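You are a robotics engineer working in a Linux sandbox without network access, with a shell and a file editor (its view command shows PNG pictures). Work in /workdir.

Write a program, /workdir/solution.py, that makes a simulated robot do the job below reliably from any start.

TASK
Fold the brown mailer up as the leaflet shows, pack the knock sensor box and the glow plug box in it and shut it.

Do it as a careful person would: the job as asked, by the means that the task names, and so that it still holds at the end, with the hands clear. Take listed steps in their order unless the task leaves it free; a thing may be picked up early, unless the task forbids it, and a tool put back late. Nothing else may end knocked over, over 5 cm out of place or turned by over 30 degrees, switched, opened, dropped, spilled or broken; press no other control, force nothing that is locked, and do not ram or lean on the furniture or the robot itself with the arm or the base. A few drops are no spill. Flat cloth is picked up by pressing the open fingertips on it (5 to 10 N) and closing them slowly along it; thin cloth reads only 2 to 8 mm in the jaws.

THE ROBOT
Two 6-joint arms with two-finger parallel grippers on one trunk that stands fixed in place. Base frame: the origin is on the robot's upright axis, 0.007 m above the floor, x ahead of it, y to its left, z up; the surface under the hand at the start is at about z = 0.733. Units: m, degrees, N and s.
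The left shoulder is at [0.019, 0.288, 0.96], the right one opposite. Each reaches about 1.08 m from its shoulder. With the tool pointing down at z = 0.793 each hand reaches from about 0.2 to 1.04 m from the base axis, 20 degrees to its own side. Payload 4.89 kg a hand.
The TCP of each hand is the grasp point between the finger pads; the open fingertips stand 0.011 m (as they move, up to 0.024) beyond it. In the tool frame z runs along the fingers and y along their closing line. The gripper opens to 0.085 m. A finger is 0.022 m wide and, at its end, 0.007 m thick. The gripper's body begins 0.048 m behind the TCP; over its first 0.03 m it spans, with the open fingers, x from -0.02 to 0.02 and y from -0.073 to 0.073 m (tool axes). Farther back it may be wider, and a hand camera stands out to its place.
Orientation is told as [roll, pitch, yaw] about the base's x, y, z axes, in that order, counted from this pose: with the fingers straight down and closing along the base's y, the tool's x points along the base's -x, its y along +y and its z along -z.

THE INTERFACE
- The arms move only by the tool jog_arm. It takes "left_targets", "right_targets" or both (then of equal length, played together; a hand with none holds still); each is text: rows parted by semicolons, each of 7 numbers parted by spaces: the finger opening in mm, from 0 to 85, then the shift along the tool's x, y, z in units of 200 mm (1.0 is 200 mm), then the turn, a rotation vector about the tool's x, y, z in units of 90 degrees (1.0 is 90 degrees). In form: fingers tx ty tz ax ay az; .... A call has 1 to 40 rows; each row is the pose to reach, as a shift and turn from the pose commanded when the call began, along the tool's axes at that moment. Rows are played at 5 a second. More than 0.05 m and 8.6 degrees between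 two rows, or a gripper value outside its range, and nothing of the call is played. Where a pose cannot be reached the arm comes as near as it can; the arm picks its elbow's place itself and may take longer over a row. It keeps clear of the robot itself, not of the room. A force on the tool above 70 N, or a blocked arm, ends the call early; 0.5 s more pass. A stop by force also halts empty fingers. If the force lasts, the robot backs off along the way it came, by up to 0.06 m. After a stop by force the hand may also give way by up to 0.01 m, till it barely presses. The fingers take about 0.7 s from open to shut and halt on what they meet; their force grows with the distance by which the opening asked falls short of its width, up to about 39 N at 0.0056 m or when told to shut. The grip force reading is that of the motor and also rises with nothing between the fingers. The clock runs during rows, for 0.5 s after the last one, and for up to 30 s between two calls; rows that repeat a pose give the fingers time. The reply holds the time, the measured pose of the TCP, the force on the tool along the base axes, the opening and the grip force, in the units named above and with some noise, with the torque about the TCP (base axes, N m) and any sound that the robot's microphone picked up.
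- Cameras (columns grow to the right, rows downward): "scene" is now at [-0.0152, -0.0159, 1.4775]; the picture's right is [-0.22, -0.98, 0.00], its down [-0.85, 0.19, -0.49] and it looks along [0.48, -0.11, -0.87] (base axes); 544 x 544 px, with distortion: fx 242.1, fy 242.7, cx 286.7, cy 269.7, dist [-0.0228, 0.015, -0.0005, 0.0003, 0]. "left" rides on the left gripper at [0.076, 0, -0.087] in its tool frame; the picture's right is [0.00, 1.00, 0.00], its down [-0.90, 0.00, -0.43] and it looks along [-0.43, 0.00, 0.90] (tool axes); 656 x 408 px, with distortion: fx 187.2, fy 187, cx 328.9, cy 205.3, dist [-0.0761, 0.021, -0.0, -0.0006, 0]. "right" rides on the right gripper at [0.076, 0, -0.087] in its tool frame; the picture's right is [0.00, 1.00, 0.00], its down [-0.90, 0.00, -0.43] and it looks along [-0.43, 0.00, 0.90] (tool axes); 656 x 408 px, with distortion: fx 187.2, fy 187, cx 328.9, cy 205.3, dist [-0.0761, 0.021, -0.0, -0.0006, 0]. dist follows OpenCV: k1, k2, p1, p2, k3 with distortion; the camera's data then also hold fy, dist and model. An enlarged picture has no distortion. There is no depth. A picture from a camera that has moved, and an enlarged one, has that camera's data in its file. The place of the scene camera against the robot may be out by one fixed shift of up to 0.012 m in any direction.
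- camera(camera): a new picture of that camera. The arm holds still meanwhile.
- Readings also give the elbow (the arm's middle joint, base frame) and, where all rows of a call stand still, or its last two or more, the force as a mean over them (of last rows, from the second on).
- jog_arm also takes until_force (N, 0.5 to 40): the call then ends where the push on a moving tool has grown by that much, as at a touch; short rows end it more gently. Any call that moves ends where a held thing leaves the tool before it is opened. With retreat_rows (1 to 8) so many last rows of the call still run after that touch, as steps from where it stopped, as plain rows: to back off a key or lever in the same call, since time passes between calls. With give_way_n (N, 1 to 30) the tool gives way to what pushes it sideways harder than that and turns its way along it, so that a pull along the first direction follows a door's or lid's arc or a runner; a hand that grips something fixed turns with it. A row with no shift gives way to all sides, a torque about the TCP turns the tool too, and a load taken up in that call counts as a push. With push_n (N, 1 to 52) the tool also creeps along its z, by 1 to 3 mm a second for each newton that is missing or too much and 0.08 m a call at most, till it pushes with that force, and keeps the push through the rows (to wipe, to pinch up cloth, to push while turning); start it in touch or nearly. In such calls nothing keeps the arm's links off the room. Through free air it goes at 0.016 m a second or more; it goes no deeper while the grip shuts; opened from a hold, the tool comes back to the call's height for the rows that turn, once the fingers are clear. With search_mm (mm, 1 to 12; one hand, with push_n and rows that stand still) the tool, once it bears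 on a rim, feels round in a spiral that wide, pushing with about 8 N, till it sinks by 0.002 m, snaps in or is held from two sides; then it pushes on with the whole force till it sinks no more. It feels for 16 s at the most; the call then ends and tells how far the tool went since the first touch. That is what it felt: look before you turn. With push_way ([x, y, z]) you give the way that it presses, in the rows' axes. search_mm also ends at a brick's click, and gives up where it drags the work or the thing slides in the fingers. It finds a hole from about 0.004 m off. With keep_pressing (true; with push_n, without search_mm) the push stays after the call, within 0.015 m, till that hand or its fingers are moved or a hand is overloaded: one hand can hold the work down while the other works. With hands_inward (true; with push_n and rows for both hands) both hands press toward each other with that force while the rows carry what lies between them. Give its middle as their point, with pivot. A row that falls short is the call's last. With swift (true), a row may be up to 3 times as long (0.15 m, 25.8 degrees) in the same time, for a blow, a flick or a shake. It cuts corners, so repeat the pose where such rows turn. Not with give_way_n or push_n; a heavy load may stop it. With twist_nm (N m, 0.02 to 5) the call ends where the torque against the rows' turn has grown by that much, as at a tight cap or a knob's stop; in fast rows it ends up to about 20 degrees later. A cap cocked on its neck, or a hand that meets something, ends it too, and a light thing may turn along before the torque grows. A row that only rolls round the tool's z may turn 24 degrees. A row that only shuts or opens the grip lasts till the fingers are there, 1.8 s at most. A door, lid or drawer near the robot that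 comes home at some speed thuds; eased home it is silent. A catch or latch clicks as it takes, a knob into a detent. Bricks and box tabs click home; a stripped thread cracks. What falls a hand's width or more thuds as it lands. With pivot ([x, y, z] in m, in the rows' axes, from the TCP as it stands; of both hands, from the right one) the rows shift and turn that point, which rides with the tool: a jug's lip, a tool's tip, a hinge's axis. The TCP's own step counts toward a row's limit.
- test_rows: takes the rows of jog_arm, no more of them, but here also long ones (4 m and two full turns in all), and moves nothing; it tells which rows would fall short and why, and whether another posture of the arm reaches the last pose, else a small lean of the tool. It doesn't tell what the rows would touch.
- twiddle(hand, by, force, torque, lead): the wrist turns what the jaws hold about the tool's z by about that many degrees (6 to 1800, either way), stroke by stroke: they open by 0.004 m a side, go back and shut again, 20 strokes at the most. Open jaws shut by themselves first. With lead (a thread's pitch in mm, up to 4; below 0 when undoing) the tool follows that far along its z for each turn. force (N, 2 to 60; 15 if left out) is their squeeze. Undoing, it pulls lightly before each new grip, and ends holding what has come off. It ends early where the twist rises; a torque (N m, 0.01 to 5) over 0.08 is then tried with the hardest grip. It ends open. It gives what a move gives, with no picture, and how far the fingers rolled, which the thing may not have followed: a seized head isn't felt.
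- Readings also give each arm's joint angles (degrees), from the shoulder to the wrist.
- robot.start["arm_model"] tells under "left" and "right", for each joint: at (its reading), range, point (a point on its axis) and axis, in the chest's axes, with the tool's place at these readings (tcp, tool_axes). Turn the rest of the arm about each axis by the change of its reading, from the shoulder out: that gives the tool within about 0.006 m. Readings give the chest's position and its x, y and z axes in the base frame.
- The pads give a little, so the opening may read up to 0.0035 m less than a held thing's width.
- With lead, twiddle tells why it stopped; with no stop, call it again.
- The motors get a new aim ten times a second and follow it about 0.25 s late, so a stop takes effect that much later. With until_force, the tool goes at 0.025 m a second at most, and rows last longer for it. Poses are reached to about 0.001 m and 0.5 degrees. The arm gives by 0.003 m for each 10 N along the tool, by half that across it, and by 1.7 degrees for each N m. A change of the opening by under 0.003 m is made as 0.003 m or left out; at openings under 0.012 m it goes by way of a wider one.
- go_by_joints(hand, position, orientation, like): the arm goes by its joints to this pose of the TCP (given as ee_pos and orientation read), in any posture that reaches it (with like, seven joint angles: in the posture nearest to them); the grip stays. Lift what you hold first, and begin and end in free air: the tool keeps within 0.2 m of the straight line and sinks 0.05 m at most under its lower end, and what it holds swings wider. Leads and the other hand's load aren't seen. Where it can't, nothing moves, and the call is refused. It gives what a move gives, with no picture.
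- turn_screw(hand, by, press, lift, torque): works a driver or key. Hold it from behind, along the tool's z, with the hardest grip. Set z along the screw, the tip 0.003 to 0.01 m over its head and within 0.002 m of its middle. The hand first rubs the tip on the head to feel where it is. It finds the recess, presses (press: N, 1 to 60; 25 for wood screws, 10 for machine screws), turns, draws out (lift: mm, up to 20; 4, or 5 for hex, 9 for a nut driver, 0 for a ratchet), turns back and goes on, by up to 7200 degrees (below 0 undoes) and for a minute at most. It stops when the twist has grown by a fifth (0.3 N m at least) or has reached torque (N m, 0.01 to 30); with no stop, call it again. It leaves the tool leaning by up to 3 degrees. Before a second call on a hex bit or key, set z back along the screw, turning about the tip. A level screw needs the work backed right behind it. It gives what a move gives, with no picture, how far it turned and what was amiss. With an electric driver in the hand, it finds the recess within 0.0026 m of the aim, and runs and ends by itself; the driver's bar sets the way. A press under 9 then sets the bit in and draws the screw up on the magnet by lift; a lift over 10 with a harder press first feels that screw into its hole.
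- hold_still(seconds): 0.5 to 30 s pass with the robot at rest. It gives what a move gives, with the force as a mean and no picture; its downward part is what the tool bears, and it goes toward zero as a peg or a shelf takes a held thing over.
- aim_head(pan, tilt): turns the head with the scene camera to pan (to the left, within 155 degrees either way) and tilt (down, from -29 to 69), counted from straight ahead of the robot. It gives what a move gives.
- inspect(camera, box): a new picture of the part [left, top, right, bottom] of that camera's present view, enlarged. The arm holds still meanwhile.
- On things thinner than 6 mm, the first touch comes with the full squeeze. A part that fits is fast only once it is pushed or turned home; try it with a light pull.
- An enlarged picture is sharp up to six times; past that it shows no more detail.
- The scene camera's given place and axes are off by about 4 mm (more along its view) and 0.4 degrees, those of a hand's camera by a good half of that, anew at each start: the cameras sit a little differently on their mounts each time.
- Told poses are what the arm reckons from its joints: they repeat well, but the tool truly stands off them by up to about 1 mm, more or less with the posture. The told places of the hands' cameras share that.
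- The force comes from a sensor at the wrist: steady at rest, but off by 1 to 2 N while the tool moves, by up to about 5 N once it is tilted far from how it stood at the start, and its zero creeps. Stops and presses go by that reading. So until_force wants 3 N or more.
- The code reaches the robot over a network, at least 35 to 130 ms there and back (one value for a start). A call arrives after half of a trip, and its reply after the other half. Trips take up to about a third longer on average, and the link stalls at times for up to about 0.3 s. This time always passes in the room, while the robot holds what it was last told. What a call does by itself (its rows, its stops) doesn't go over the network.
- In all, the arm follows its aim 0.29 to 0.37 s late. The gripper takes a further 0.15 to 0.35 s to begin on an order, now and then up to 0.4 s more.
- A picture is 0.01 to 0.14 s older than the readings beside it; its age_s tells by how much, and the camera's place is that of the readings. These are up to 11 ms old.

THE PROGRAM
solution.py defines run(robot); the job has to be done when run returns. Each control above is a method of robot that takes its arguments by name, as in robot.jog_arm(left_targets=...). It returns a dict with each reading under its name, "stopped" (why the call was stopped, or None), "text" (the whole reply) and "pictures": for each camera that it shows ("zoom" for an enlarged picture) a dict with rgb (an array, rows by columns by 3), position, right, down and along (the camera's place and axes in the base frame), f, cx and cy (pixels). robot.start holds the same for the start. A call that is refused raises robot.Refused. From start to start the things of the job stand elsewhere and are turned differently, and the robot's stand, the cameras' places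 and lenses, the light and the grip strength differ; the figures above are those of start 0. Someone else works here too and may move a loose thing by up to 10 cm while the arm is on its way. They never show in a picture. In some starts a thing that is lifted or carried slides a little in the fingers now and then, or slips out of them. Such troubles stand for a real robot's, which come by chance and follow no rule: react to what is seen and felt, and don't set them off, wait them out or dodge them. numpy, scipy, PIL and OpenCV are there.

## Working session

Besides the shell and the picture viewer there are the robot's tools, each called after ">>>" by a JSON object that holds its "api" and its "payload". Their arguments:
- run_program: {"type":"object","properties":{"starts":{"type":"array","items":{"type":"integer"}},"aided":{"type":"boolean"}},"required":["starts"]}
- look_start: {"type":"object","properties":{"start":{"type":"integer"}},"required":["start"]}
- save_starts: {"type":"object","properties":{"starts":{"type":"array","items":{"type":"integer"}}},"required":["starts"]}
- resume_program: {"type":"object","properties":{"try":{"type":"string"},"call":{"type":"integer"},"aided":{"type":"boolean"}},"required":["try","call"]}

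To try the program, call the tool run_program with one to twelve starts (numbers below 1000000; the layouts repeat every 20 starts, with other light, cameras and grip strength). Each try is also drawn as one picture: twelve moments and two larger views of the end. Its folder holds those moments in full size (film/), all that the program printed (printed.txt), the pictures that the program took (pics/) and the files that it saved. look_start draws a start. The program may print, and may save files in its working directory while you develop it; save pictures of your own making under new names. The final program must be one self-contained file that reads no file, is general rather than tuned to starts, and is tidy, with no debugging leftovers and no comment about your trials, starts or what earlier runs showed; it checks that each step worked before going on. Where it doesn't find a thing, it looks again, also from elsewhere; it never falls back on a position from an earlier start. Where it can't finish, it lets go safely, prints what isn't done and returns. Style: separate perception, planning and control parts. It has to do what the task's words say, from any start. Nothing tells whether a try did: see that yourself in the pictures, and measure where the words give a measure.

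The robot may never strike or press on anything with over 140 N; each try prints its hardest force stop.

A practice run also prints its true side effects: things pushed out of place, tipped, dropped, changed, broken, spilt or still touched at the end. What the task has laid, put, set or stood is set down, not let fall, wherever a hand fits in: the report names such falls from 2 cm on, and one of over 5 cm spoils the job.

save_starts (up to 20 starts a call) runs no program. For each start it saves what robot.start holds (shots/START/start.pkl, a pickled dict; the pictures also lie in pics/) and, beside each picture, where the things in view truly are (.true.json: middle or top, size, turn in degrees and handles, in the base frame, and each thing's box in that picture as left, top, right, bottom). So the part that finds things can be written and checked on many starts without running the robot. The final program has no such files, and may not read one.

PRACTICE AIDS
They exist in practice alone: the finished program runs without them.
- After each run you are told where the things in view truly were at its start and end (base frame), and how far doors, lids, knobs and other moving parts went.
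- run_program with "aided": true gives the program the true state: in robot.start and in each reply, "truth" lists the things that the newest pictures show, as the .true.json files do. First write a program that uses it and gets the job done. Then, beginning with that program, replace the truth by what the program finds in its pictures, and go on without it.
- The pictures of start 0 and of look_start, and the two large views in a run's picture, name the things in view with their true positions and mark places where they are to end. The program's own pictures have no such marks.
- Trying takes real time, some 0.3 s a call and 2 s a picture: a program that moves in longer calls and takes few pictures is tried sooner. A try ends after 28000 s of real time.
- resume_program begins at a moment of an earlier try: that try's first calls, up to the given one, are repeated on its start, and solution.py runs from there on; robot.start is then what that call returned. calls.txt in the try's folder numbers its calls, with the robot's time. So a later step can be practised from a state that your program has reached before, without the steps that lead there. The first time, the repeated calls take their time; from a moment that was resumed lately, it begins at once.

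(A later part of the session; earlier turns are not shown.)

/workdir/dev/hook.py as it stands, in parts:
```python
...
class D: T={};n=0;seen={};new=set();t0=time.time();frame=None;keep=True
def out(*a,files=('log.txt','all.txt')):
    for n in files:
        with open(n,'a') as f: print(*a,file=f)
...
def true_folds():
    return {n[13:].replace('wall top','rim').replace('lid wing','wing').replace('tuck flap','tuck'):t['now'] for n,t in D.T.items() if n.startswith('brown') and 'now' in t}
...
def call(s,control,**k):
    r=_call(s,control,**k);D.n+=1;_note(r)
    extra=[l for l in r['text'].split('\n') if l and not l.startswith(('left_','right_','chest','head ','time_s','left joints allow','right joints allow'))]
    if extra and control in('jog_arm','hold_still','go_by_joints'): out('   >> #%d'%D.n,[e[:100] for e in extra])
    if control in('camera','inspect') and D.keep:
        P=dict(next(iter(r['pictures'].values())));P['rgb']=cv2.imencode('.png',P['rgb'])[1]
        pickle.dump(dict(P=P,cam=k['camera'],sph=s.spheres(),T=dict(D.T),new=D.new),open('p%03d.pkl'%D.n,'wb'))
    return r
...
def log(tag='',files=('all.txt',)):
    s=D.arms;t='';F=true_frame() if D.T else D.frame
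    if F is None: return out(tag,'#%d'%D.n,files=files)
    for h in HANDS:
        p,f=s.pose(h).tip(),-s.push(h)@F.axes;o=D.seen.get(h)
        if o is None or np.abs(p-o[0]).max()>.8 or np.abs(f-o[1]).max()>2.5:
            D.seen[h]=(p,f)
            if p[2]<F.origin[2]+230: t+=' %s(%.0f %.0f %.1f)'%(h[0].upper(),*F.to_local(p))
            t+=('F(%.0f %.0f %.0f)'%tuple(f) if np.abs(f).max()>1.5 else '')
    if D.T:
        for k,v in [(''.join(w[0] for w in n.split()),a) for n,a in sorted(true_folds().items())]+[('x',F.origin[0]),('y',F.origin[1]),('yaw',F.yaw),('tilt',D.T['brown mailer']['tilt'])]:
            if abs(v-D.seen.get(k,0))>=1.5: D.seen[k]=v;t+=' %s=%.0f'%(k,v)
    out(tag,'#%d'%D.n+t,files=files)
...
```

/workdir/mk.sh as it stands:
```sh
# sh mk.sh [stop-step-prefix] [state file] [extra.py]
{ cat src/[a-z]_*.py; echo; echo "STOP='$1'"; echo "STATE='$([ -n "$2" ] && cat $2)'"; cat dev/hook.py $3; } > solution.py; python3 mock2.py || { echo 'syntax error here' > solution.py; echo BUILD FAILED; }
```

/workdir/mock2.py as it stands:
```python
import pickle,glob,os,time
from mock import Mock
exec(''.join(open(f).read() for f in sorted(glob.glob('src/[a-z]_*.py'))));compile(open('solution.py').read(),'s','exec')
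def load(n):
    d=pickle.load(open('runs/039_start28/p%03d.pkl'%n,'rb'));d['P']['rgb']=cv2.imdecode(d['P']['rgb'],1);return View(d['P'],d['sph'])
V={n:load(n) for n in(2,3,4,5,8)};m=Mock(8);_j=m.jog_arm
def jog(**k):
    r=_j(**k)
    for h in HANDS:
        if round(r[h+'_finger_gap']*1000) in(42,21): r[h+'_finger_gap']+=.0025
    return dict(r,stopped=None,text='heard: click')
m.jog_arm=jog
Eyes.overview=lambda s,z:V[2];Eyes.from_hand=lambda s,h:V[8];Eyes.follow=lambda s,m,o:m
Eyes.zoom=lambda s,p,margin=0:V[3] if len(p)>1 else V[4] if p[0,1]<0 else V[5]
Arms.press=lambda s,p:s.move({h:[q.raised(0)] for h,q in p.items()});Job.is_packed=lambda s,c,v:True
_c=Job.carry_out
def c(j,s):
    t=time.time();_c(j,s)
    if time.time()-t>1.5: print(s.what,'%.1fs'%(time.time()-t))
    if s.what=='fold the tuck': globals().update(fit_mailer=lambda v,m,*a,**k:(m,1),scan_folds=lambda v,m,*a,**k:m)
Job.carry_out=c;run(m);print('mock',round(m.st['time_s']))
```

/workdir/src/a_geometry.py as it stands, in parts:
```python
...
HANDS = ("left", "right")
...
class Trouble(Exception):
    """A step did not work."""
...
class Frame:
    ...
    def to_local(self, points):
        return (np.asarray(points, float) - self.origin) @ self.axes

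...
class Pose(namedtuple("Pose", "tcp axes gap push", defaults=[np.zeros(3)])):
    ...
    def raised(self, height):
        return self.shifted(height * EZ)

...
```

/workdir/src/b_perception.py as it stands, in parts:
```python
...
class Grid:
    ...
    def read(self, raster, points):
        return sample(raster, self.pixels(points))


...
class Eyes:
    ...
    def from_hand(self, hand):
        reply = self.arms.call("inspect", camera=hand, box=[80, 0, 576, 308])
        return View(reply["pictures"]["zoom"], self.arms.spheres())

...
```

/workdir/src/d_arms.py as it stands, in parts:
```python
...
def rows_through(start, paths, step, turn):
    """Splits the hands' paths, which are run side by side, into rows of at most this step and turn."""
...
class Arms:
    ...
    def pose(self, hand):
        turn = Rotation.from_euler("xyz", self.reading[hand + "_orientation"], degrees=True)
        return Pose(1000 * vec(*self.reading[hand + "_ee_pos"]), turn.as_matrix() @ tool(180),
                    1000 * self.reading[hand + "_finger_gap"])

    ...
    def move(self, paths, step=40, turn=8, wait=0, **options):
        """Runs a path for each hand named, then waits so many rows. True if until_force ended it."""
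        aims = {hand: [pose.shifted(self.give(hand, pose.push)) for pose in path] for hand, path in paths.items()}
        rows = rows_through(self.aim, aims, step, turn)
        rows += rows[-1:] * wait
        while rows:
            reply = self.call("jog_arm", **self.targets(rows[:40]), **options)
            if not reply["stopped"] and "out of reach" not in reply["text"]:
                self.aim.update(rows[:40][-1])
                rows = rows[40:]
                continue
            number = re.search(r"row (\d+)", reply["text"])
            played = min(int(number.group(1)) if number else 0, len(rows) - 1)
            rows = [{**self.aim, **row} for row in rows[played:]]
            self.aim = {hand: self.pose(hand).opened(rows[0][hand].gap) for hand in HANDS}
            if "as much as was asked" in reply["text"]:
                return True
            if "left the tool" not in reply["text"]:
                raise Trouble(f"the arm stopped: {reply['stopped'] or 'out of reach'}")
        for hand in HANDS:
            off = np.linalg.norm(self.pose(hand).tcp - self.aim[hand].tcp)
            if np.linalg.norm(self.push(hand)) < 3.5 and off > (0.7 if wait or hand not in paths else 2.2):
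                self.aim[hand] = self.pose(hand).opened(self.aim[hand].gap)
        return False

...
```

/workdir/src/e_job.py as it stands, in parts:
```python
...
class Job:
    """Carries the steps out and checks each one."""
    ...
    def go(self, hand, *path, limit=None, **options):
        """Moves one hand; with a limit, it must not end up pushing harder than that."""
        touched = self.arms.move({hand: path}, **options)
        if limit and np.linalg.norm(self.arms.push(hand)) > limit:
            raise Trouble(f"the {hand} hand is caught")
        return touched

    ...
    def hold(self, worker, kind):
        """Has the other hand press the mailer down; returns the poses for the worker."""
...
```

```bash
cd /workdir && sed 's/  */ /g' runs/040_start29/all.txt | cut -c1-170 | head -150
```

```text
> find the blank
 park #2 x=519 y=32 yaw=-81
 survey #5
 survey #7
 stand_by #9 L(-259 14 184.3) R(254 -64 184.4)
 look #10 q0.99 (0.5 -5.0 -6.3|0.1)
 look #11 q0.99 (1.0 0.0 -5.3|0.1)
#1 find blank t18 q0.99 (1.0 0.0 -5.3|0.1)
> find the bench's height
 feel_bench #12 L(3 30 58.7)
 press #13 L(3 31 6.8)
 press #14 L(2 31 2.8)F(-3 -2 22)
 press #15 L(2 31 3.0)F(-0 0 12)
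 stand_by #16 L(-259 20 190.2)
 look #17 q0.99 (0.8 0.2 -0.8|0.1)
#11 find bench's height t28 q0.99 (0.8 0.2 -0.8|0.1)
> lay the blank square
 park #18
 slide #24 L(-188 11 113.1) R(191 11 113.1)
 press #25 L(-187 11 11.1) R(191 11 11.4)
 press #26 L(-188 11 3.0)F(1 1 11) R(191 11 3.2)F(0 0 12)
 look #27 q0.98 (0.9 0.1 -0.8|0.1)
 slide #28 L(-187 7 2.9)F(-2 5 12) R(192 -7 3.4)F(-0 5 11) x=461 y=21 yaw=-89
 slide #29 L(-187 8 22.5) R(192 -6 23.7)
 stand_by #30 L(-260 -17 190.1) R(260 -27 190.4)
 look #31 q0.99 (1.0 -0.3 -0.8|0.1)
 look #36 q0.99 (1.0 -0.2 -0.8|0.1)
#17 lay blank square t45 q0.99 (1.0 -0.2 -0.8|0.1)
> lift the front wall
 hold #37 L(-11 40 134.0)
 press #38 L(-11 40 16.2)
 press #39 L(-11 40 7.3)F(0 3 43)
 look #40 q0.99 (0.9 -0.1 -0.8|0.1)
 lift_edge #41 R(31 -139 -2.2)
 lift_edge #42 R(32 -130 -1.6)F(1 -7 2)
 lift_edge #43 R(32 -98 76.0) fw=43
 stand_by #44 R(261 -24 190.2)
 look #45 q0.99 (1.0 0.3 -0.8|0.1)
#36 lift front wall t68 =43 q0.99 (1.0 0.3 -0.8|0.1)
> fold the front wall up
 fold_front #46 R(31 -135 18.2)
 fold_front #47 R(31 -19 17.5)F(2 -12 26) fw=162 lfe=-78 rfe=-78
 fold_front #49 R(31 -87 87.7) fw=95 lfe=-44 rfe=-44
 stand_by #50 R(261 -25 190.0)
 look #51 q0.99 (0.9 -0.1 -0.8|0.1)
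#45 fold front wall up t86 =95,-44,-44 q0.99 (0.9 -0.1 -0.8|0.1)
> lift the tuck
 release #52 L(-65 69 110.9)
 release #53 L(-260 -15 190.6)
 hold #54 L(-29 -14 134.6)
 press #55 L(-29 -15 13.8)
 press #56 L(-29 -14 3.7)F(-1 -3 35)
 press #57 L(-29 -14 3.4)F(-0 -9 45)
 look #58 q0.99 (0.9 -0.1 -0.8|0.1)
 lift_edge #59 R(-0 306 0.4)F(1 -1 5)
 lift_edge #60 R(-1 297 0.4)F(0 11 3)
 lift_edge #61 R(0 270 70.5) t=42
 stand_by #62 R(260 -26 188.9)
 look #63 q1.00 (1.0 0.2 -0.8|0.1)
#51 lift tuck t113 =42 q1.00 (1.0 0.2 -0.8|0.1)
> lift the back wall
 lift_back #64 R(-10 250 82.6)
 lift_back #65 R(-10 230 23.0)F(3 2 2) t=90
 lift_back #66 R(-10 13 187.5) bw=95 l=7 t=28
 lift_back #68 L(-29 -14 3.6)F(-0 -6 44) bw=47 l=1 t=40
 stand_by #69 R(260 -26 190.1)
 look #70 q0.95 (0.7 -0.2 -0.8|0.1) fw 100/95
#63 lift back wall t136 =47,40,1 q0.95 (0.7 -0.2 -0.8|0.1) fw 100/95
> fold the back wall up
 fold_back #71 R(99 152 224.2)
 fold_back #72 R(99 57 123.2)F(0 2 -1) bw=89 t=-5
 fold_back #73 R(99 59 113.3)F(0 3 10) bw=111 l=-46 t=-3
 release #74 L(-90 -26 105.9)
 release #75 L(-260 -16 190.3)
 fold_back #76 L(-259 -19 190.9) R(97 0 89.2)F(2 2 60) bw=149 l=-56 rbe=-23 t=-5
 fold_back #78 R(96 77 115.8) bw=96 lbe=-43 l=-37 rbe=-43 t=-4 y=15 yaw=-87
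 fold_back #79 L(-265 -3 190.5) R(98 112 227.3) bw=90 l=-41 t=8 x=457
 stand_by #80 R(255 -31 190.4)
 look #81 q0.99 (0.9 0.0 -0.8|0.1) t 16/8
#70 fold back wall up t169 =90,-41,-43,-43 q0.99 (0.9 0.0 -0.8|0.1) t 16/8
> make room for the sides
 look #86 q0.98 (0.8 0.1 -0.8|0.1)
#81 make room for sides t169 q0.98 (0.8 0.1 -0.8|0.1)
> fold the right front ear in
 hold #87 L(-34 -0 133.7)
 press #88 L(-35 -0 12.7)
 press #89 L(-35 -0 4.3)F(-9 0 44) R(255 -31 191.4)
 look #90 q0.92 (1.1 -0.3 -0.8|0.2)
 fold_ear #91 R(109 -118 9.1)
 fold_ear #92 R(134 -69 9.4) rfe=-1
 fold_ear #93 R(121 -32 9.1) fw=93 rfe=48
 fold_ear #94 R(89 -17 10.1)F(2 -0 -2) rfe=94
 fold_ear #95 R(61 -27 10.6) fw=90 rfe=149
 fold_ear #97 R(167 -27 88.6)F(1 -0 -2) rfe=86
 stand_by #98 R(260 -33 189.3)
 look #99 q0.93 (0.7 -0.3 -0.8|0.2)
#86 fold right front ear in t200 =86 q0.93 (0.7 -0.3 -0.8|0.2)
> fold the right back ear in
 fold_ear #100 R(107 118 10.8)F(1 0 -2)
 fold_ear #101 R(132 70 10.2)F(1 1 -2) rbe=-1
 fold_ear #102 R(122 32 10.7) rbe=48
 fold_ear #103 R(88 17 10.0)F(2 1 -1) rbe=96
 fold_ear #104 R(60 27 10.4) bw=84 rbe=147
 fold_ear #106 R(165 27 90.2)F(0 0 -2) rbe=86
 stand_by #107 R(259 -35 191.0)
 look #108 q0.93 (0.3 -0.0 -0.8|0.1)
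#99 fold right back ear in t221 =86 q0.93 (0.3 -0.0 -0.8|0.1)
> fold the left front ear in
 release #109 L(-66 -3 120.6) R(259 -33 189.9)
 release #110 L(-260 -6 189.4)
 hold #111 R(36 1 133.2)
 press #112 R(36 0 12.3)
 press #113 R(36 0 4.6)F(8 -0 46)
 look #114 q0.94 (0.0 0.1 -0.8|-0.1)
 fold_ear #115 L(-107 -117 10.3)
 fold_ear #116 L(-132 -70 10.5)F(-0 -2 -0) lfe=-0
 fold_ear #117 L(-120 -32 9.0) lfe=50
 fold_ear #118 L(-87 -18 10.4) lfe=96
 fold_ear #119 L(-61 -27 10.0) lfe=148
 fold_ear #121 L(-164 -28 89.8) fw=87 lfe=86
 stand_by #122 L(-260 -5 190.1)
 look #123 q0.93 (0.4 -0.1 -0.8|-0.0) fw 93/87
#108 fold left front ear in t255 =86 q0.93 (0.4 -0.1 -0.8|-0.0) fw 93/87
> fold the left back ear in
 fold_ear #124 L(-113 112 11.5)F(-10 -1 -0) bw=92 lw=-9 l=-44 x=459 yaw=-89
 fold_ear #125 L(-134 63 10.7) lbe=6 lw=-0
 fold_ear #126 L(-122 26 10.6)F(-2 -1 -0) bw=89 lbe=51
 fold_ear #127 L(-89 12 10.1) lbe=93
 fold_ear #128 L(-62 22 9.8)F(-2 -1 -1) bw=86 lbe=140
 fold_ear #130 L(-165 22 89.4) bw=85 lbe=81
 stand_by #131 L(-260 -14 189.7) l=-42
 look #132 q0.94 (0.5 -0.3 -0.8|0.1) fw 93/87
#123 fold left back ear in t278 =81 q0.94 (0.5 -0.3 -0.8|0.1) fw 93/87
> lift the left inner wall
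 lift_edge #133 L(-240 -1 0.0)F(-0 0 4)
 lift_edge #134 L(-229 -1 -0.1)F(-8 0 3)
 lift_edge #135 L(-206 -1 77.7) liw=34
 stand_by #136 L(-259 -15 190.4)
 look #137 q0.94 (0.5 -0.1 -0.8|0.1) fw 94/87
#132 lift left inner wall t293 =34 q0.94 (0.5 -0.1 -0.8|0.1) fw 94/87
> lift the left outer wall
 lift_outer #138 L(-182 -1 87.3)
 lift_outer #139 L(-156 -1 33.1)F(-8 -1 1) liw=76 low=4 lr=12
 lift_outer #140 L(-88 -1 97.0)F(-3 -2 -3) bw=83 lbe=90 lfe=90 liw=4 low=90 lr=-3
 lift_outer #142 L(-134 -0 129.8) lbe=81 lfe=86 liw=26 low=48 lr=1
 stand_by #143 L(-259 -14 189.9)
 look #144 q0.88 (0.6 -0.3 -0.8|0.1) fw 95/87
#137 lift left outer wall t310 =48,26 q0.88 (0.6 -0.3 -0.8|0.1) fw 95/87
> roll the left inner wall over
 roll_side #145 L(-217 14 84.2)
```

```bash
cd /workdir && sed 's/  */ /g' runs/040_start29/all.txt | cut -c1-170 | sed -n 150,160p; echo; sed 's/  */ /g' runs/040_start22/all.txt | cut -c1-170 | sed -n '/> fold the back wall up/,/#116 make/p;/> fold the left back ear/,/#188 fold/p;/> lift the left outer/,/#229/p' | grep -v -E "stand_by|release"; grep -n -A28 "def side\|def roll" dev/st.py | cut -c1-260
```

```text
 roll_side #145 L(-217 14 84.2)
 roll_side #146 L(-66 14 52.3)F(-0 1 2) lbe=90 lfe=90 liw=99 low=90 lr=13
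 roll_side #147 L(-78 15 28.6)F(-1 1 4) liw=129 lr=30
 >> #148 ['stopped in row 4 (left hand): the held thing left the tool; the commanded pose is now the measured o']
 roll_side #148 L(-78 15 28.2) R(36 0 5.3)F(0 -0 2) lr=34
!!#148 Trying to roll the left inner wall over: jog_arm was refused: row 1 steps farther than a row can; nothing moved.
 let_go #149 L(-81 -6 96.3) lbe=81 lfe=86 liw=72 low=51 lr=14
 let_go #150 L(-80 -7 97.2) R(53 -0 71.6)
 stand_by #151 L(-261 -8 189.7) R(258 -30 189.3)
 look #152 q0.92 (1.2 -0.3 -0.8|0.2) liw 51/72 fw 95/87
 hold #153 R(37 -1 133.0)

> fold the back wall up
 fold_back #90 R(97 152 224.5)
 fold_back #91 R(97 58 121.3)F(-1 1 -3) bw=90 t=-17
 fold_back #92 R(97 63 115.0)F(2 5 4) bw=105 l=-38
 fold_back #95 R(98 14 78.8)F(2 -8 34) bw=146 lbe=-18 l=-64 rbe=-18 rw=-3 t=-8 x=352 yaw=-93
 fold_back #97 R(95 79 117.4) bw=85 lbe=-50 l=-31 rbe=-22 t=-21 x=377 y=-0 tilt=6
 fold_back #98 lbe=-22 rw=-1 t=-6 x=368 y=4 yaw=-96 tilt=0
 look #100 q0.89 (-2.3 1.3 -0.7|-0.1) l -37/-31 t 14/-6
 hold #101 L(-32 -13 134.7)
 press #102 L(-32 -14 14.0)
 press #103 L(-32 -13 3.7)F(2 -2 37)
 press #104 L(-32 -13 3.4)F(-1 -8 48)
 look #105 q0.92 (-2.2 2.2 -0.7|-0.3) t 4/-6
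 fold_back #106 R(97 112 226.0)
 fold_back #107 R(97 59 127.3)F(1 -1 5) bw=89 l=0
 fold_back #108 R(97 60 114.5)F(1 -2 14) bw=116 l=-53
 fold_back #111 R(97 -4 81.8)F(2 2 44) bw=158 lbe=-50 l=-66 rbe=-50 x=374
 fold_back #113 R(97 78 115.4) bw=97 lbe=-44 l=-38 rbe=-44 y=3
 fold_back #114 R(96 116 227.2) bw=92 l=-41 x=366
 look #116 q0.93 (-1.9 1.4 -0.7|0.0)
#89 fold back wall up t235 =92,-41,-44,-44 q0.93 (-1.9 1.4 -0.7|0.0)
> make room for the sides
 find_carton #119
 pick #125 L(-268 103 121.4)
 pick #127 L(-268 103 31.7)
 pick #128 L(-269 103 12.1)
 pick #129 L(-269 103 9.4)
 carry #130 L(-268 103 36.8)
 carry #131 L(-234 107 40.6)
 carry #132 L(-234 103 40.4)
 carry #133 L(-299 96 40.1)
 carry #134 L(-299 95 12.3)
 carry #135 L(-299 95 122.5)
 look #137 q0.94 (-2.0 1.4 -0.7|-0.0)
 slide #138 L(-191 13 111.9) R(186 11 113.1)
 press #139 L(-192 12 10.7) R(187 12 11.2)
 press #140 L(-192 13 3.3)F(-0 1 13) R(187 12 3.1)F(2 1 11)
 look #141 q0.93 (-1.9 1.7 -0.7|0.0)
 slide #142 L(-191 16 3.1)F(2 -4 15) R(188 24 2.9)F(-0 -6 13) x=442 y=-1 yaw=-91
 slide #143 L(-192 16 22.7) R(188 22 22.4)
 look #145 q0.88 (-2.1 0.6 -0.7|0.0) bw 86/92
 look #150 q0.87 (-2.0 0.5 -0.7|0.0) l -36/-41 bw 86/92
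#116 make room for sides t279 q0.87 (-2.0 0.5 -0.7|0.0) l -36/-41 bw 86/92
> fold the left back ear in
 fold_ear #189 L(-109 119 10.5)
 fold_ear #190 L(-134 71 10.2) lbe=-1
 fold_ear #191 L(-123 33 10.6) bw=88 lbe=46
 fold_ear #192 L(-90 18 9.9) lbe=92
 fold_ear #193 L(-62 28 10.5) bw=86 lbe=146
 fold_ear #195 L(-167 27 90.2) lbe=85
 look #197 q0.80 (-2.3 1.0 -0.7|0.0) fw 94/88
#188 fold left back ear in t392 =85 q0.80 (-2.3 1.0 -0.7|0.0) fw 94/88
> lift the left outer wall
 lift_outer #203 L(-184 1 86.3)
 lift_outer #204 L(-157 1 33.1)F(-2 0 1) liw=76 low=2 lr=12
 lift_outer #205 L(-90 1 98.8)F(-1 4 -2) lbe=89 lfe=89 liw=6 low=88 lr=-3
 lift_outer #207 L(-136 -0 129.2) lbe=85 lfe=84 liw=28 low=47 lr=1
 look #209 q0.80 (-2.0 0.8 -0.7|0.1) fw 95/88
#202 lift left outer wall t425 =47,28 q0.80 (-2.0 0.8 -0.7|0.1) fw 95/88
> roll the left inner wall over
 roll_side #210 L(-220 14 84.7)
 roll_side #211 L(-69 15 51.8)F(0 2 2) fw=87 lbe=90 lfe=90 liw=102 low=90 lr=12
 roll_side #212 L(-78 15 25.7)F(9 1 -2) liw=135 lr=24
 roll_side #213 L(-80 15 30.3)F(6 1 4) liw=132 lr=32
 roll_side #214 L(-81 13 11.9)F(13 8 45) R(34 -1 4.6)F(2 1 46) liw=99 lr=73
 roll_side #215 L(-81 13 12.0)F(21 11 46)
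 roll_side #216 L(-82 14 12.1)F(26 8 46) liw=103 lr=71
 roll_side #217 L(-82 13 11.8)F(10 8 49)
 roll_side #218 L(-82 13 11.8)F(17 8 46)
 roll_side #219 L(-82 13 11.8)F(23 7 44) liw=105
 roll_side #220 L(-83 13 12.0)F(9 6 48)
 roll_side #221 L(-83 13 12.1)F(15 8 47)
 roll_side #222 L(-83 13 12.4)F(20 7 48) liw=106
 roll_side #223 L(-86 15 108.5)F(1 2 -0) R(34 -1 4.8)F(1 -0 46) lbe=85 lfe=84 liw=76 low=52 lr=40 y=0
 look #225 q0.79 (-2.0 0.9 -0.7|-0.1) fw 96/87
 roll_side #226 L(-220 17 84.3)
 roll_side #227 L(-71 16 60.7)F(-7 -4 25) lbe=84 liw=64 low=49 lr=55
 roll_side #228 L(-82 16 32.1)F(1 -0 6) lbe=86 liw=41 lr=76
 >> #229 ['stopped in row 7 (left hand): the held thing left the tool; the commanded pose is now the measured o']
85:def side(S):
86-    b=S.b;o=(0,3.5,0);E=(-11,0)
87-    S.work([S.at((228,0,60),o,off=E)])
88-    edge_lift(S,(154.6,0,1.3),(1,0,0),64.9,o,E,80,N=11)
89-    a=S.at((195,0,80),o,off=E);o=(-90,0,0)
90-    S.work([a,S.at((182,0,78),o,70)],wait=1);b.log('off');b.zoom()
91-    def G(t,g=0): return S.at((88.2+66*cos(t),0,1.5+66*sin(t)+32),o,g)
92-    S.work([S.at((182,0,28),o,70),G(0,30),G(0)],step=10,wait=3);b.log('grip %.1f'%b.meas(S.w).g)
93-    if not 1<b.meas(S.w).g<6: raise SystemExit
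94-    S.work([G(t) for t in range(10,51,10)],wait=2);b.log('50')
95-    S.work([G(t) for t in range(60,91,10)]);dwell(b,3);b.log('90');b.zoom()
96-    S.work([G(t) for t in range(75,44,-15)]+[G(45,50)]*3+[up(G(45,50),50)]);b.log('off');b.zoom()
97-def ridge(S):
98-    b=S.b
99-    def T(x,z): return S.at((x,0,z),(0,0,0),off=(-11,0))
100-    S.work([up(b.cmd[S.w],15),T(185,145),T(185,85)])
101-    S.work([T(140,95),T(100,105),T(75,105),T(72,90),T(72,75)],step=12,wait=2);b.log('90')
102-    S.work(S.lw(T(71,71),(-4,0,-30)),step=4,wait=2);b.log('30N')
103-    S.work(S.lw(T(68,66),(-5,0,-45)),step=4,wait=2);b.log('45N');dwell(b,5);b.log('dwell');b.zoom(half=150)
104-    S.work([T(70,75),T(80,95),T(100,115)],step=12);b.log('off')
105:def roll(S):
106-    b=S.b;b.heard=''
107-    def A(x,z,g=56,l=0): return S.at((x+g/2,15,z),(-90,l,-90),g)
108-    def D(g,F): return S.lw(A(89.5-max(g,9)/2-g/2,15,g,35),(0,0,-F))
109-    def lg(t): b.log('%s g=%.1f/%.0f'%(t,b.meas(S.w).g,b.last[S.w+'_gripper_force']))
110-    S.work([A(135,140),A(190,140),A(190,85)]);b.log('behind')
111-    S.work([A(140,95),A(100,105),A(70,105),A(52,92),A(42,72),A(40,52,54)],step=10,wait=1);b.log('110')
112-    S.work([A(44,36,46),A(60,29,30),A(69,28,21)],step=3,wait=1);lg('160')
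113-    S.work([A(69,30,21,35)],turn=6,wait=1);lg('lean')
114-    S.work([D(17,0),D(17,45)],step=3,wait=8);lg('press')
115-    for g in(13,0,17,13,0,17,13,0):
116-        S.work(D(g,48),wait=8);lg(g)
117-        if g==0 and 'click' in b.heard: break
118-    S.work([D(0,-10)]+[A(55,22,60,35)]*4+[A(55,110,60,35),A(55,130,60)]);lg('open')
119-def unhold(S):
120-    b=S.b;m=b.meas(S.h);m.g=0;S.hold([up(m,3),Pose(m.p-m.R[:,2]*120,m.R,0)],step=25)
121-def park(S): return S.at((250,-20,170),(-90,0,0))
122-def pack(b,name,Y,W,Hh):
123-    t=b.T[name];c=b.M.T@(V(*t['centre'])*1000-b.o);S=Side(b,1 if c[0]>0 else -1)
124-    a=(t['yaw']-np.degrees(np.arctan2(b.M[1,0],b.M[0,0])))%180-180
125-    def G(z,g): return b.at((c[0],c[1],z),ori(a),g)
126-    S.both([G(130,W+25)],[park(Side(b,-S.sg))]);S.work([G(40,W+25),G(Hh-8,W+25),G(Hh-8,W-3)],step=20,wait=4);b.log('grip %.1f/%.0f'%(b.meas(S.w).g,b.last[S.w+'_gripper_force']))
127-    R=ori(0 if a>-90 else -180)
128-    def P(z,g=W-3): return b.at((0,Y,z),R,g)
129-    S.work([G(100,W-3),P(100),P(45)],step=30);S.work(P(26),step=6,wait=2);b.log('in')
130-    S.work([P(26,W+5)]*4+[P(120,W+5)],step=20);b.log('out');out(b.M.T@(V(*b.T[name]['centre'])*1000-b.o),b.T[name]['yaw'])
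131-def hold_rim(S):
132-    H=S.at((-83,-40,67),rot('y',-10)@ori(180,28,-90),off=(-11,-6.5));S.hold([up(H,70),up(H,8)]);press(S,H,(0,0,-25));S.b.log('rim')
133-def TK(S,e,ph,g=0,r=20,lean=28,X=-30):
```

```bash
cd /workdir && for r in 031 032 033; do echo == $r; sed 's/  */ /g' runs/${r}_start9/log.txt | grep -E "^(behind|110|160|lean|press|13|0|17|open|30N|45N|dwell)|click" | cut -c1-170; done; sed -n '/^def shut\|^def back\|^def overbend/,/^def /p' dev/st.py | head -5; grep -n "^def " dev/st.py
```

```text
== 031
dwell g=17.5/8 #4 R(80.7 15.0 14.5)F(5 -14 41) riw=107 rwt=64
 >> ['heard: click, click', 'stopped in row 7 (right hand): the held thing left the tool; the commanded pose is now the measured one']
13 g=13.7/2 #6 L(-35.6 1.2 5.1)F(-5 4 59) R(82.7 16.6 12.2)F(4 -3 37) bw=88 riw=88 rwt=92 y=1
0 g=9.5/40 #8 R(85.0 16.7 11.8)F(2 -4 38) riw=87 rwt=93
0 g=9.5/40 #10 R(85.1 16.8 11.4)F(4 -3 39) riw=86 rwt=95
dwell g=9.5/40 #11
open g=60.4/0 #12 R(84.8 17.6 21.8) rwt=94
== 032
behind ear #6 L(-106.6 -114.5 16.0)F(0 -2 -1)
0 #7 L(-131.1 -66.9 14.9)F(0 -2 -0) lfe=4
behind ear #13 L(-105.6 120.5 11.6)F(-0 -2 -0)
0 #14 L(-130.8 72.3 12.6)F(0 -2 -1) lbe=-3
== 033
behind #15 L(-218.2 14.4 85.5) R(35.7 0.4 5.0)F(6 -1 46) lfe=85
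110 #16 L(-67.1 14.5 52.2)F(-0 1 1) lbe=90 lfe=90 liw=101 low=90 lwt=12
160 g=21.7/2 #18 L(-79.2 14.7 28.5)F(0 1 -1) R(35.5 0.3 5.0)F(4 1 53) liw=134 lwt=25
lean g=22.8/5 #19 L(-78.9 14.6 30.0)F(-0 1 -1)
press g=17.9/6 #21 L(-81.7 14.5 14.9)F(4 14 49) R(35.5 0.7 5.1)F(3 4 52) liw=116 lwt=55 y=1 yaw=-88
 >> ['heard: click, click', 'stopped in row 6 (left hand): the held thing left the tool; the commanded pose is now the measured one']
13 g=12.5/1 #23 L(-84.4 14.7 11.0)F(0 17 45) R(35.3 0.8 5.1)F(5 2 53) liw=86 lwt=95
0 g=9.9/40 #24 L(-85.7 14.9 11.4)F(-1 4 26)
open g=60.4/0 #25 L(-85.1 12.9 129.8)F(-1 1 -1) lwt=94
def back(b):
    S=Side(b,1)
    o=(-90,3.5,90);E=(11,0);X=-10
    H=S.at((-35,-14,3.5),(-90,30,192),off=(0,6.5))
    S.both([S.at((100,100,130),(-90,0,0)),S.at((X,295,60),o,off=E)],[b.cmd[S.h],up(H,100)]);S.hold(up(H,8));press(S,H,(0,7,-45))
2:def dwell(b,t=5): b.note(b.r.hold_still(seconds=t))
3:def edge_lift(S,hinge,u,r,o,E,end,N=13):
14:def front(b,sg=1):
29:def carry(b,S,X,o2,yaw2):
35:def back(b):
51:def back2(b):
62:def hold3(S):
66:def ears(S):
85:def side(S):
97:def ridge(S):
105:def roll(S):
119:def unhold(S):
121:def park(S): return S.at((250,-20,170),(-90,0,0))
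122:def pack(b,name,Y,W,Hh):
131:def hold_rim(S):
133:def TK(S,e,ph,g=0,r=20,lean=28,X=-30):
136:def take_tuck(S):
141:def wing(S):
155:def handover(S):
161:def prefold(S):
166:def shut(S):
```

```bash
cd /workdir && python3 - <<'E'
p='src/d_arms.py';s=open(p).read()
s=s.replace('''                raise Trouble(f"the arm stopped: {reply['stopped'] or 'out of reach'}")
''','''                raise Trouble(f"the arm stopped: {reply['stopped'] or 'out of reach'}")
            rows = rows_through(self.aim, {hand: [row[hand] for row in rows] for hand in HANDS}, 40, 8)
''')
open(p,'w').write(s)
p='dev/hook.py';s=open(p).read()
s=s.replace("'right joints allow'))]","'right joints allow','stops so far'))]")
s=s.replace("""*F.to_local(p))
""","""*F.to_local(p))+('g%.1f'%s.pose(h).gap if 1<s.pose(h).gap<50 else '')
""")
s+='''
def fine(*names):
    T=true_folds();out('     ',' '.join('%s=%.1f'%(''.join(w[0] for w in n.split()),T[n]) for n in names),'g',[('%.1f/%.0f'%(D.arms.pose(h).gap,D.arms.reading[h+'_gripper_force'])) for h in HANDS],files=('all.txt',))
'''
open(p,'w').write(s)
E
cat > dev/y1.py <<'E'
def roll_side(self, hand):
    side = self.hold(hand, "between the walls")
    astride, seating = side.astride_side, side.seating_side
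    f=lambda: fine(*[hand+' '+n for n in('outer wall','rim','inner wall','front ear','back ear')],'front wall','back wall')
    self.arms.heard = ""
    self.go(hand, astride(190, 140), astride(190, 85), limit=12)
    self.go(hand, astride(140, 95), astride(100, 105), astride(70, 105), astride(52, 92), astride(42, 72),
            astride(40, 52, 54), step=10, wait=1)
    self.go(hand, astride(44, 36, 46), astride(60, 29, 30), astride(69, 28, 21), step=3, wait=1);f()
    self.go(hand, astride(69, 30, 21, 35), turn=6, wait=1);f()
    self.go(hand, seating(17, 0).raised(6), step=3, wait=2);f()
    self.go(hand, seating(13, 0).raised(6), step=3, wait=4);f()
    for F in (0,15,30,40,50):
        self.go(hand, seating(13, F), step=3, wait=4);f()
        if "click" in self.arms.heard: break
    self.eyes.from_hand(side.holder);self.eyes.from_hand(hand)
    raise SystemExit
Job.roll_side=roll_side
E
sh mk.sh "" runs/040_start22/state209 dev/y1.py
cat > al.sh <<'E'
# sh al.sh [run dir or N-th last] [sed range]
d=${1:-1}; [ -d "$d" ] || d=$(ls -d runs/*|tail -$d|head -1); echo $d; sed 's/  */ /g' $d/all.txt | sed -n "${2:-p}" | grep -v -E "^ (stand_by|release|park) #[0-9]+( [LR]\([-0-9. ]*\))*$" | cut -c1-170
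E
```

```text
The mailer is folded, packed and shut.
mock 548
```

>>> {"api": "resume_program", "payload": {"try": "040_start22", "call": 209, "aided": true}}

```text
start 22: the program ran to its end; ended at 457 s after 18 calls; force stops 0; side effects: return box is still touched; return box left side is still touched; return box left roll is still touched; return box left inner is still touched; picture: runs/041_start22/film.png
truly, at the start (base frame, m): brown mailer middle [0.435, -0.027, 0.75], turned -122.0 degrees; knock sensor box middle [0.472, -0.336, 0.758], turned -69.0 degrees; brown mailer inside top [0.438, -0.029, 0.752], turned -122.0 degrees; glow plug box middle [0.497, 0.257, 0.759], turned 68.0 degrees; brown mailer right lid wing middle [0.529, -0.205, 0.75], turned to 0.0 degrees (shut 90.0, open 0.0); brown mailer right back ear middle [0.449, -0.166, 0.75], turned to 0.0 degrees (shut 90.0, open 0.0); brown mailer lid middle [0.582, -0.12, 0.75], turned to -0.0 degrees (shut 90.0, open 0.0); brown mailer back wall middle [0.509, -0.074, 0.75], turned to -0.0 degrees (shut 90.0, open 0.0); brown mailer tuck flap middle [0.652, -0.164, 0.75], turned to -0.0 degrees (shut 90.0, open 0.0); brown mailer right outer wall middle [0.37, -0.128, 0.75], turned to -0.0 degrees (shut 90.0, open 0.0); brown mailer right wall top middle [0.352, -0.158, 0.75], turned to 0.0 degrees (shut 90.0, open 0.0); brown mailer right inner wall middle [0.333, -0.187, 0.75], turned to 0.0 degrees (shut 90.0, open 0.0); brown mailer left inner wall middle [0.536, 0.133, 0.75], turned to 0.0 degrees (shut 90.0, open 0.0); brown mailer left lid wing middle [0.636, -0.036, 0.75], turned to 0.0 degrees (shut 90.0, open 0.0); leaflet middle [0.806, 0.0,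 0.881], turned -90.0 degrees; brown mailer left back ear middle [0.567, 0.02, 0.75], turned to 0.0 degrees (shut 90.0, open 0.0)
truly, at the end (base frame, m): brown mailer middle [0.445, 0.001, 0.75], turned -90.0 degrees; knock sensor box middle [0.472, -0.336, 0.758], turned -69.0 degrees; brown mailer inside top [0.449, 0.001, 0.752], turned -90.0 degrees; glow plug box middle [0.496, 0.292, 0.759], turned 174.0 degrees; brown mailer left inner wall middle [0.445, 0.081, 0.784], turned to 104.8 degrees (shut 90.0, open 0.0); brown mailer left outer wall middle [0.446, 0.09, 0.782], turned to 89.6 degrees (shut 90.0, open 0.0); brown mailer left front ear middle [0.413, 0.087, 0.781], turned to 89.5 degrees (shut 90.0, open 0.0); brown mailer left wall top middle [0.446, 0.087, 0.814], turned to 70.6 degrees (shut 90.0, open 0.0); brown mailer left back ear middle [0.479, 0.086, 0.782], turned to 89.5 degrees (shut 90.0, open 0.0); brown mailer right front ear middle [0.411, -0.084, 0.781], turned to 87.7 degrees (shut 90.0, open 0.0); brown mailer right back ear middle [0.478, -0.085, 0.782], turned to 86.0 degrees (shut 90.0, open 0.0); brown mailer front wall middle [0.387, 0.002, 0.781], turned to 87.1 degrees (shut 90.0, open 0.0); brown mailer back wall middle [0.504, 0.001, 0.782], turned to 85.9 degrees (shut 90.0, open 0.0); brown mailer right outer wall middle [0.444, -0.119, 0.75], turned to 0.0 degrees (shut 90.0, open 0.0); brown mailer right wall top middle [0.444, -0.153, 0.75], turned to -0.0 degrees (shut 90.0, open 0.0); brown mailer left lid wing middle [0.544, 0.101, 0.853], turned to 0.2 degrees (shut 90.0, open 0.0)
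truly, parts that move: brown mailer right lid wing turns from 90 (shut) to 0 (open) degrees: 0 at the start, -4.8 to 0.5 on the way, 0.3 at the end; brown mailer right back ear turns from 90 (shut) to 0 (open) degrees: 0 at the start, -78.8 to 147.4 on the way, 86 at the end; brown mailer lid turns from 90 (shut) to 0 (open) degrees: -0 at the start, -71.6 to 7.5 on the way, -39.1 at the end; brown mailer back wall turns from 90 (shut) to 0 (open) degrees: -0 at the start, -0 to 163.4 on the way, 85.9 at the end; brown mailer tuck flap turns from 90 (shut) to 0 (open) degrees: -0 at the start, -21.2 to 89.5 on the way, -5 at the end; brown mailer right outer wall turns from 90 (shut) to 0 (open) degrees: -0 at the start, -0 to 1.2 on the way, 0 at the end; brown mailer right wall top turns from 90 (shut) to 0 (open) degrees: 0 at the start, -0.1 to 0 on the way, -0 at the end; brown mailer right inner wall turns from 90 (shut) to 0 (open) degrees: 0 at the start, 0 to 0.2 on the way, 0 at the end
```

```bash
cd /workdir; sh al.sh
```

```text
runs/041_start22
> roll the left inner wall over
 roll_side #211 L(-220 14 84.5) R(34 -1 4.7)F(4 -0 47) bw=86 fw=88 lbe=85 lfe=84 liw=28 low=47 l=-39 rbe=86 rfe=88 t=-5 x=443 yaw=-91
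 roll_side #212 L(-69 15 51.7)F(0 1 2) lbe=90 lfe=90 liw=102 low=90 lr=12
 >> #213 ['stopped in row 13 (left hand): the held thing left the tool; the commanded pose is now the measured ']
 >> #214 ['stopped in row 1 (left hand): the held thing left the tool; the commanded pose is now the measured o']
 roll_side #215 L(-79 15 27.4)g21.6F(5 3 1) R(35 -1 4.6)F(4 -2 54) liw=134 lr=26
 low=90.4 lr=25.6 liw=134.1 lfe=90.0 lbe=89.9 fw=87.0 bw=85.6 g ['21.6/2', '0.0/15']
 roll_side #216 L(-79 14 30.2)g21.1F(5 1 4) liw=132 lr=30
 low=90.4 lr=29.6 liw=132.4 lfe=90.1 lbe=89.9 fw=87.0 bw=85.7 g ['21.1/2', '0.0/15']
 roll_side #217 L(-81 14 21.6)g17.2F(6 2 4) liw=127 lr=42
 low=90.5 lr=42.5 liw=127.4 lfe=90.1 lbe=90.0 fw=87.0 bw=85.8 g ['17.2/2', '0.0/15']
 >> #218 ['stopped in row 5 (left hand): the held thing left the tool; the commanded pose is now the measured o']
 roll_side #219 L(-82 14 20.2)g14.4F(5 3 1) liw=124 lr=49 x=444
 low=90.4 lr=49.2 liw=124.1 lfe=90.0 lbe=90.0 fw=87.1 bw=85.9 g ['14.4/2', '0.0/15']
 >> #220 ['stopped in row 4 (left hand): the held thing left the tool; the commanded pose is now the measured o']
 roll_side #221 L(-82 14 16.6)g14.0F(5 5 7) R(36 -1 4.6)F(2 2 53) lr=51
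 low=90.4 lr=51.2 liw=122.9 lfe=90.0 lbe=90.0 fw=87.1 bw=85.9 g ['14.0/3', '0.0/15']
 roll_side #222 L(-82 14 14.8)g14.0F(4 5 18) liw=113 lr=62
 low=89.9 lr=61.8 liw=113.3 lfe=89.5 lbe=89.5 fw=87.1 bw=85.9 g ['14.0/2', '0.0/15']
 roll_side #223 L(-82 13 13.4)g14.0F(7 8 30) liw=105 lr=70
 low=89.6 lr=70.4 liw=105.0 lfe=89.5 lbe=89.5 fw=87.1 bw=85.9 g ['14.0/2', '0.0/15']
 roll_side #224 L(-82 13 12.8)g14.0F(7 9 39)
 low=89.6 lr=70.5 liw=104.9 lfe=89.5 lbe=89.5 fw=87.1 bw=85.9 g ['14.0/2', '0.0/15']
 roll_side #225 L(-82 12 12.2)g14.0F(10 13 48)
 low=89.6 lr=70.6 liw=104.8 lfe=89.5 lbe=89.5 fw=87.1 bw=85.9 g ['14.0/2', '0.0/15']
```

```bash
cd /workdir && python3 - <<'E'
p='dev/y1.py';s=open(p).read()
a=s.index("    self.go(hand, seating(17, 0).raised(6)");b=s.index("    self.eyes.from_hand(side.holder)")
s=s[:a]+'''    for g in (12,11,10,9,8):
        self.go(hand, seating(17, 0), step=3, wait=3);f()
        self.go(hand, seating(g, 0), step=3, wait=8);f()
        for F in (25,35,48):
            self.go(hand, seating(g, F), step=3, wait=4);f()
        if "click" in self.arms.heard: break
'''+s[b:]
open(p,'w').write(s)
E
sh mk.sh "" runs/040_start22/state209 dev/y1.py
```

```text
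The mailer is folded, packed and shut.
mock 548
```

>>> {"api": "resume_program", "payload": {"try": "040_start22", "call": 209, "aided": true}}

```text
start 22: the program ran to its end; ended at 486 s after 28 calls; force stops 0; side effects: return box is still touched; return box left roll is still touched; return box left inner is still touched; picture: runs/042_start22/film.png
truly, at the start (base frame, m): brown mailer middle [0.435, -0.027, 0.75], turned -122.0 degrees; knock sensor box middle [0.472, -0.336, 0.758], turned -69.0 degrees; brown mailer inside top [0.438, -0.029, 0.752], turned -122.0 degrees; glow plug box middle [0.497, 0.257, 0.759], turned 68.0 degrees; brown mailer right lid wing middle [0.529, -0.205, 0.75], turned to 0.0 degrees (shut 90.0, open 0.0); brown mailer right back ear middle [0.449, -0.166, 0.75], turned to 0.0 degrees (shut 90.0, open 0.0); brown mailer lid middle [0.582, -0.12, 0.75], turned to -0.0 degrees (shut 90.0, open 0.0); brown mailer back wall middle [0.509, -0.074, 0.75], turned to -0.0 degrees (shut 90.0, open 0.0); brown mailer tuck flap middle [0.652, -0.164, 0.75], turned to -0.0 degrees (shut 90.0, open 0.0); brown mailer right outer wall middle [0.37, -0.128, 0.75], turned to -0.0 degrees (shut 90.0, open 0.0); brown mailer right wall top middle [0.352, -0.158, 0.75], turned to 0.0 degrees (shut 90.0, open 0.0); brown mailer right inner wall middle [0.333, -0.187, 0.75], turned to 0.0 degrees (shut 90.0, open 0.0); brown mailer left inner wall middle [0.536, 0.133, 0.75], turned to 0.0 degrees (shut 90.0, open 0.0); brown mailer left lid wing middle [0.636, -0.036, 0.75], turned to 0.0 degrees (shut 90.0, open 0.0); leaflet middle [0.806, 0.0, 0.881], turned -90.0 degrees; brown mailer left back ear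 middle [0.567, 0.02, 0.75], turned to 0.0 degrees (shut 90.0, open 0.0)
truly, at the end (base frame, m): brown mailer middle [0.443, 0.0, 0.75], turned -91.0 degrees; knock sensor box middle [0.472, -0.336, 0.758], turned -69.0 degrees; brown mailer inside top [0.447, 0.0, 0.752], turned -91.0 degrees; glow plug box middle [0.496, 0.292, 0.759], turned 174.0 degrees; brown mailer left outer wall middle [0.444, 0.088, 0.782], turned to 89.6 degrees (shut 90.0, open 0.0); brown mailer left inner wall middle [0.444, 0.082, 0.782], turned to 88.2 degrees (shut 90.0, open 0.0); brown mailer left front ear middle [0.411, 0.085, 0.781], turned to 89.5 degrees (shut 90.0, open 0.0); brown mailer left wall top middle [0.444, 0.085, 0.813], turned to 92.2 degrees (shut 90.0, open 0.0); brown mailer left back ear middle [0.478, 0.084, 0.782], turned to 89.5 degrees (shut 90.0, open 0.0); brown mailer right front ear middle [0.41, -0.086, 0.781], turned to 87.7 degrees (shut 90.0, open 0.0); brown mailer right back ear middle [0.476, -0.087, 0.782], turned to 86.0 degrees (shut 90.0, open 0.0); brown mailer front wall middle [0.385, 0.0, 0.781], turned to 87.3 degrees (shut 90.0, open 0.0); brown mailer back wall middle [0.502, -0.001, 0.782], turned to 86.5 degrees (shut 90.0, open 0.0); brown mailer right outer wall middle [0.442, -0.12, 0.75], turned to 0.1 degrees (shut 90.0, open 0.0); brown mailer right wall top middle [0.442, -0.155, 0.75], turned to -0.0 degrees (shut 90.0, open 0.0); brown mailer left lid wing middle [0.542, 0.099, 0.854], turned to 0.2 degrees (shut 90.0, open 0.0)
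truly, parts that move: brown mailer right lid wing turns from 90 (shut) to 0 (open) degrees: 0 at the start, 0 to 0.3 on the way, 0.3 at the end; brown mailer right back ear turns from 90 (shut) to 0 (open) degrees: 0 at the start, 0 to 86 on the way, 86 at the end; brown mailer lid turns from 90 (shut) to 0 (open) degrees: -0 at the start, -39.1 to -0 on the way, -39.1 at the end; brown mailer back wall turns from 90 (shut) to 0 (open) degrees: -0 at the start, -0 to 86.5 on the way, 86.5 at the end; brown mailer tuck flap turns from 90 (shut) to 0 (open) degrees: -0 at the start, -0 to -0 on the way, -0 at the end; brown mailer right outer wall turns from 90 (shut) to 0 (open) degrees: -0 at the start, -0 to 0.1 on the way, 0.1 at the end; brown mailer right wall top turns from 90 (shut) to 0 (open) degrees: 0 at the start, 0 to 0 on the way, -0 at the end; brown mailer right inner wall turns from 90 (shut) to 0 (open) degrees: 0 at the start, 0 to 0 on the way, 0 at the end
```

```bash
cd /workdir; sh al.sh
```

```text
runs/042_start22
> roll the left inner wall over
 roll_side #211 L(-219 15 84.5) R(34 -1 4.7)F(4 -1 47) bw=86 fw=88 lbe=85 lfe=84 liw=28 low=47 l=-39 rbe=86 rfe=88 t=-5 x=443 yaw=-91
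 roll_side #212 L(-68 16 51.1)F(0 1 2) lbe=90 lfe=90 liw=102 low=90 lr=12
 roll_side #213 L(-79 15 26.6)g22.4F(10 2 -2) liw=135 lr=24
 low=90.5 lr=24.4 liw=135.0 lfe=90.1 lbe=89.9 fw=87.0 bw=85.6 g ['22.4/4', '0.0/14']
 roll_side #214 L(-81 15 30.5)g21.6F(6 2 3) liw=132 lr=32
 low=90.5 lr=32.1 liw=131.5 lfe=90.1 lbe=90.0 fw=87.0 bw=85.7 g ['21.6/3', '0.0/14']
 roll_side #215 L(-82 15 17.0)g17.2F(7 2 7) liw=126 lr=46
 low=90.4 lr=46.1 liw=125.6 lfe=90.0 lbe=89.9 fw=87.1 bw=85.8 g ['17.2/1', '0.0/15']
 roll_side #216 L(-82 15 16.1)g13.6F(15 2 6) liw=123 lr=51
 low=90.4 lr=51.1 liw=123.4 lfe=90.0 lbe=89.9 fw=87.1 bw=85.9 g ['13.6/3', '0.0/15']
 >> #217 ['stopped in row 8 (left hand): the held thing left the tool; the commanded pose is now the measured o']
 roll_side #218 L(-84 15 14.5)g12.0F(14 10 32) R(34 -1 4.8)F(4 -3 52) liw=114 lr=63
 low=90.0 lr=63.4 liw=113.8 lfe=89.5 lbe=89.5 fw=87.1 bw=85.9 g ['12.0/5', '0.0/15']
 roll_side #219 L(-83 14 13.6)g12.0F(17 13 38) liw=108 lr=70
 low=89.7 lr=69.9 liw=107.5 lfe=89.5 lbe=89.5 fw=87.1 bw=85.9 g ['12.0/4', '0.0/15']
 roll_side #220 L(-83 14 13.1)g12.0F(16 13 51)
 low=89.7 lr=70.1 liw=107.3 lfe=89.5 lbe=89.5 fw=87.1 bw=85.9 g ['12.0/4', '0.0/15']
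 roll_side #221 L(-82 15 15.5)g17.6F(3 6 7) liw=105 lr=68
 low=89.5 lr=68.0 liw=105.4 lfe=89.5 lbe=89.5 fw=87.1 bw=85.9 g ['17.6/0', '0.0/16']
 roll_side #222 L(-84 15 15.4)g10.8F(8 5 7) liw=110
 low=89.9 lr=68.6 liw=110.1 lfe=89.5 lbe=89.5 fw=87.1 bw=85.9 g ['10.8/1', '0.0/15']
 roll_side #223 L(-84 14 13.7)g11.2F(12 7 29) R(34 -1 4.8)F(1 -2 53)
 low=89.9 lr=69.4 liw=109.4 lfe=89.5 lbe=89.5 fw=87.1 bw=85.9 g ['11.2/1', '0.0/15']
 roll_side #224 L(-84 13 13.1)g11.2F(12 8 40) lr=70
 low=89.9 lr=69.5 liw=109.3 lfe=89.5 lbe=89.5 fw=87.1 bw=85.9 g ['11.2/1', '0.0/15']
 roll_side #225 L(-85 13 12.5)g11.2F(13 12 51)
 low=89.8 lr=69.6 liw=109.3 lfe=89.5 lbe=89.5 fw=87.1 bw=85.9 g ['11.2/2', '0.0/15']
 roll_side #226 L(-84 15 15.2)g17.2F(-1 3 7)
 low=90.4 lr=68.6 liw=110.2 lfe=90.0 lbe=90.0 fw=87.1 bw=85.9 g ['17.2/0', '0.0/15']
 roll_side #227 L(-85 15 15.2)g10.8F(6 2 7)
 low=89.9 lr=69.3 liw=109.5 lfe=89.5 lbe=89.5 fw=87.1 bw=85.9 g ['10.8/2', '0.0/15']
 roll_side #228 L(-85 14 14.1)g11.2F(11 7 29)
 low=89.9 lr=69.4 liw=109.4 lfe=89.5 lbe=89.5 fw=87.1 bw=85.9 g ['11.2/2', '0.0/15']
 roll_side #229 L(-85 14 13.5)g11.2F(11 8 40)
 low=89.9 lr=69.5 liw=109.4 lfe=89.5 lbe=89.5 fw=87.1 bw=85.9 g ['11.2/2', '0.0/15']
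 roll_side #230 L(-85 13 12.9)g11.2F(15 10 51)
 low=89.8 lr=69.6 liw=109.3 lfe=89.5 lbe=89.5 fw=87.1 bw=85.9 g ['11.2/2', '0.0/14']
 roll_side #231 L(-84 14 15.1)g17.2F(-2 1 7)
 low=90.4 lr=68.5 liw=110.3 lfe=90.0 lbe=90.0 fw=87.1 bw=85.9 g ['17.2/0', '0.0/14']
 roll_side #232 L(-84 15 15.2)g9.2F(8 2 7)
 low=90.0 lr=69.3 liw=110.7 lfe=89.5 lbe=89.5 fw=87.1 bw=85.9 g ['9.2/1', '0.0/15']
 >> #233 ['heard: click, click']
 roll_side #233 L(-85 14 12.6)g9.7F(12 6 26) liw=98 lr=82
 low=89.6 lr=82.3 liw=98.0 lfe=89.5 lbe=89.5 fw=87.1 bw=86.0 g ['9.7/1', '0.0/15']
 roll_side #234 L(-85 13 11.9)g9.7F(12 7 34) liw=93 lr=88
 low=89.6 lr=87.6 liw=92.8 lfe=89.5 lbe=89.5 fw=87.2 bw=86.3 g ['9.7/2', '0.0/15']
 roll_side #235 L(-85 13 11.1)g9.7F(16 8 46) liw=88 lr=92
 low=89.6 lr=92.0 liw=88.4 lfe=89.5 lbe=89.5 fw=87.3 bw=86.5 g ['9.7/2', '0.0/15']
```

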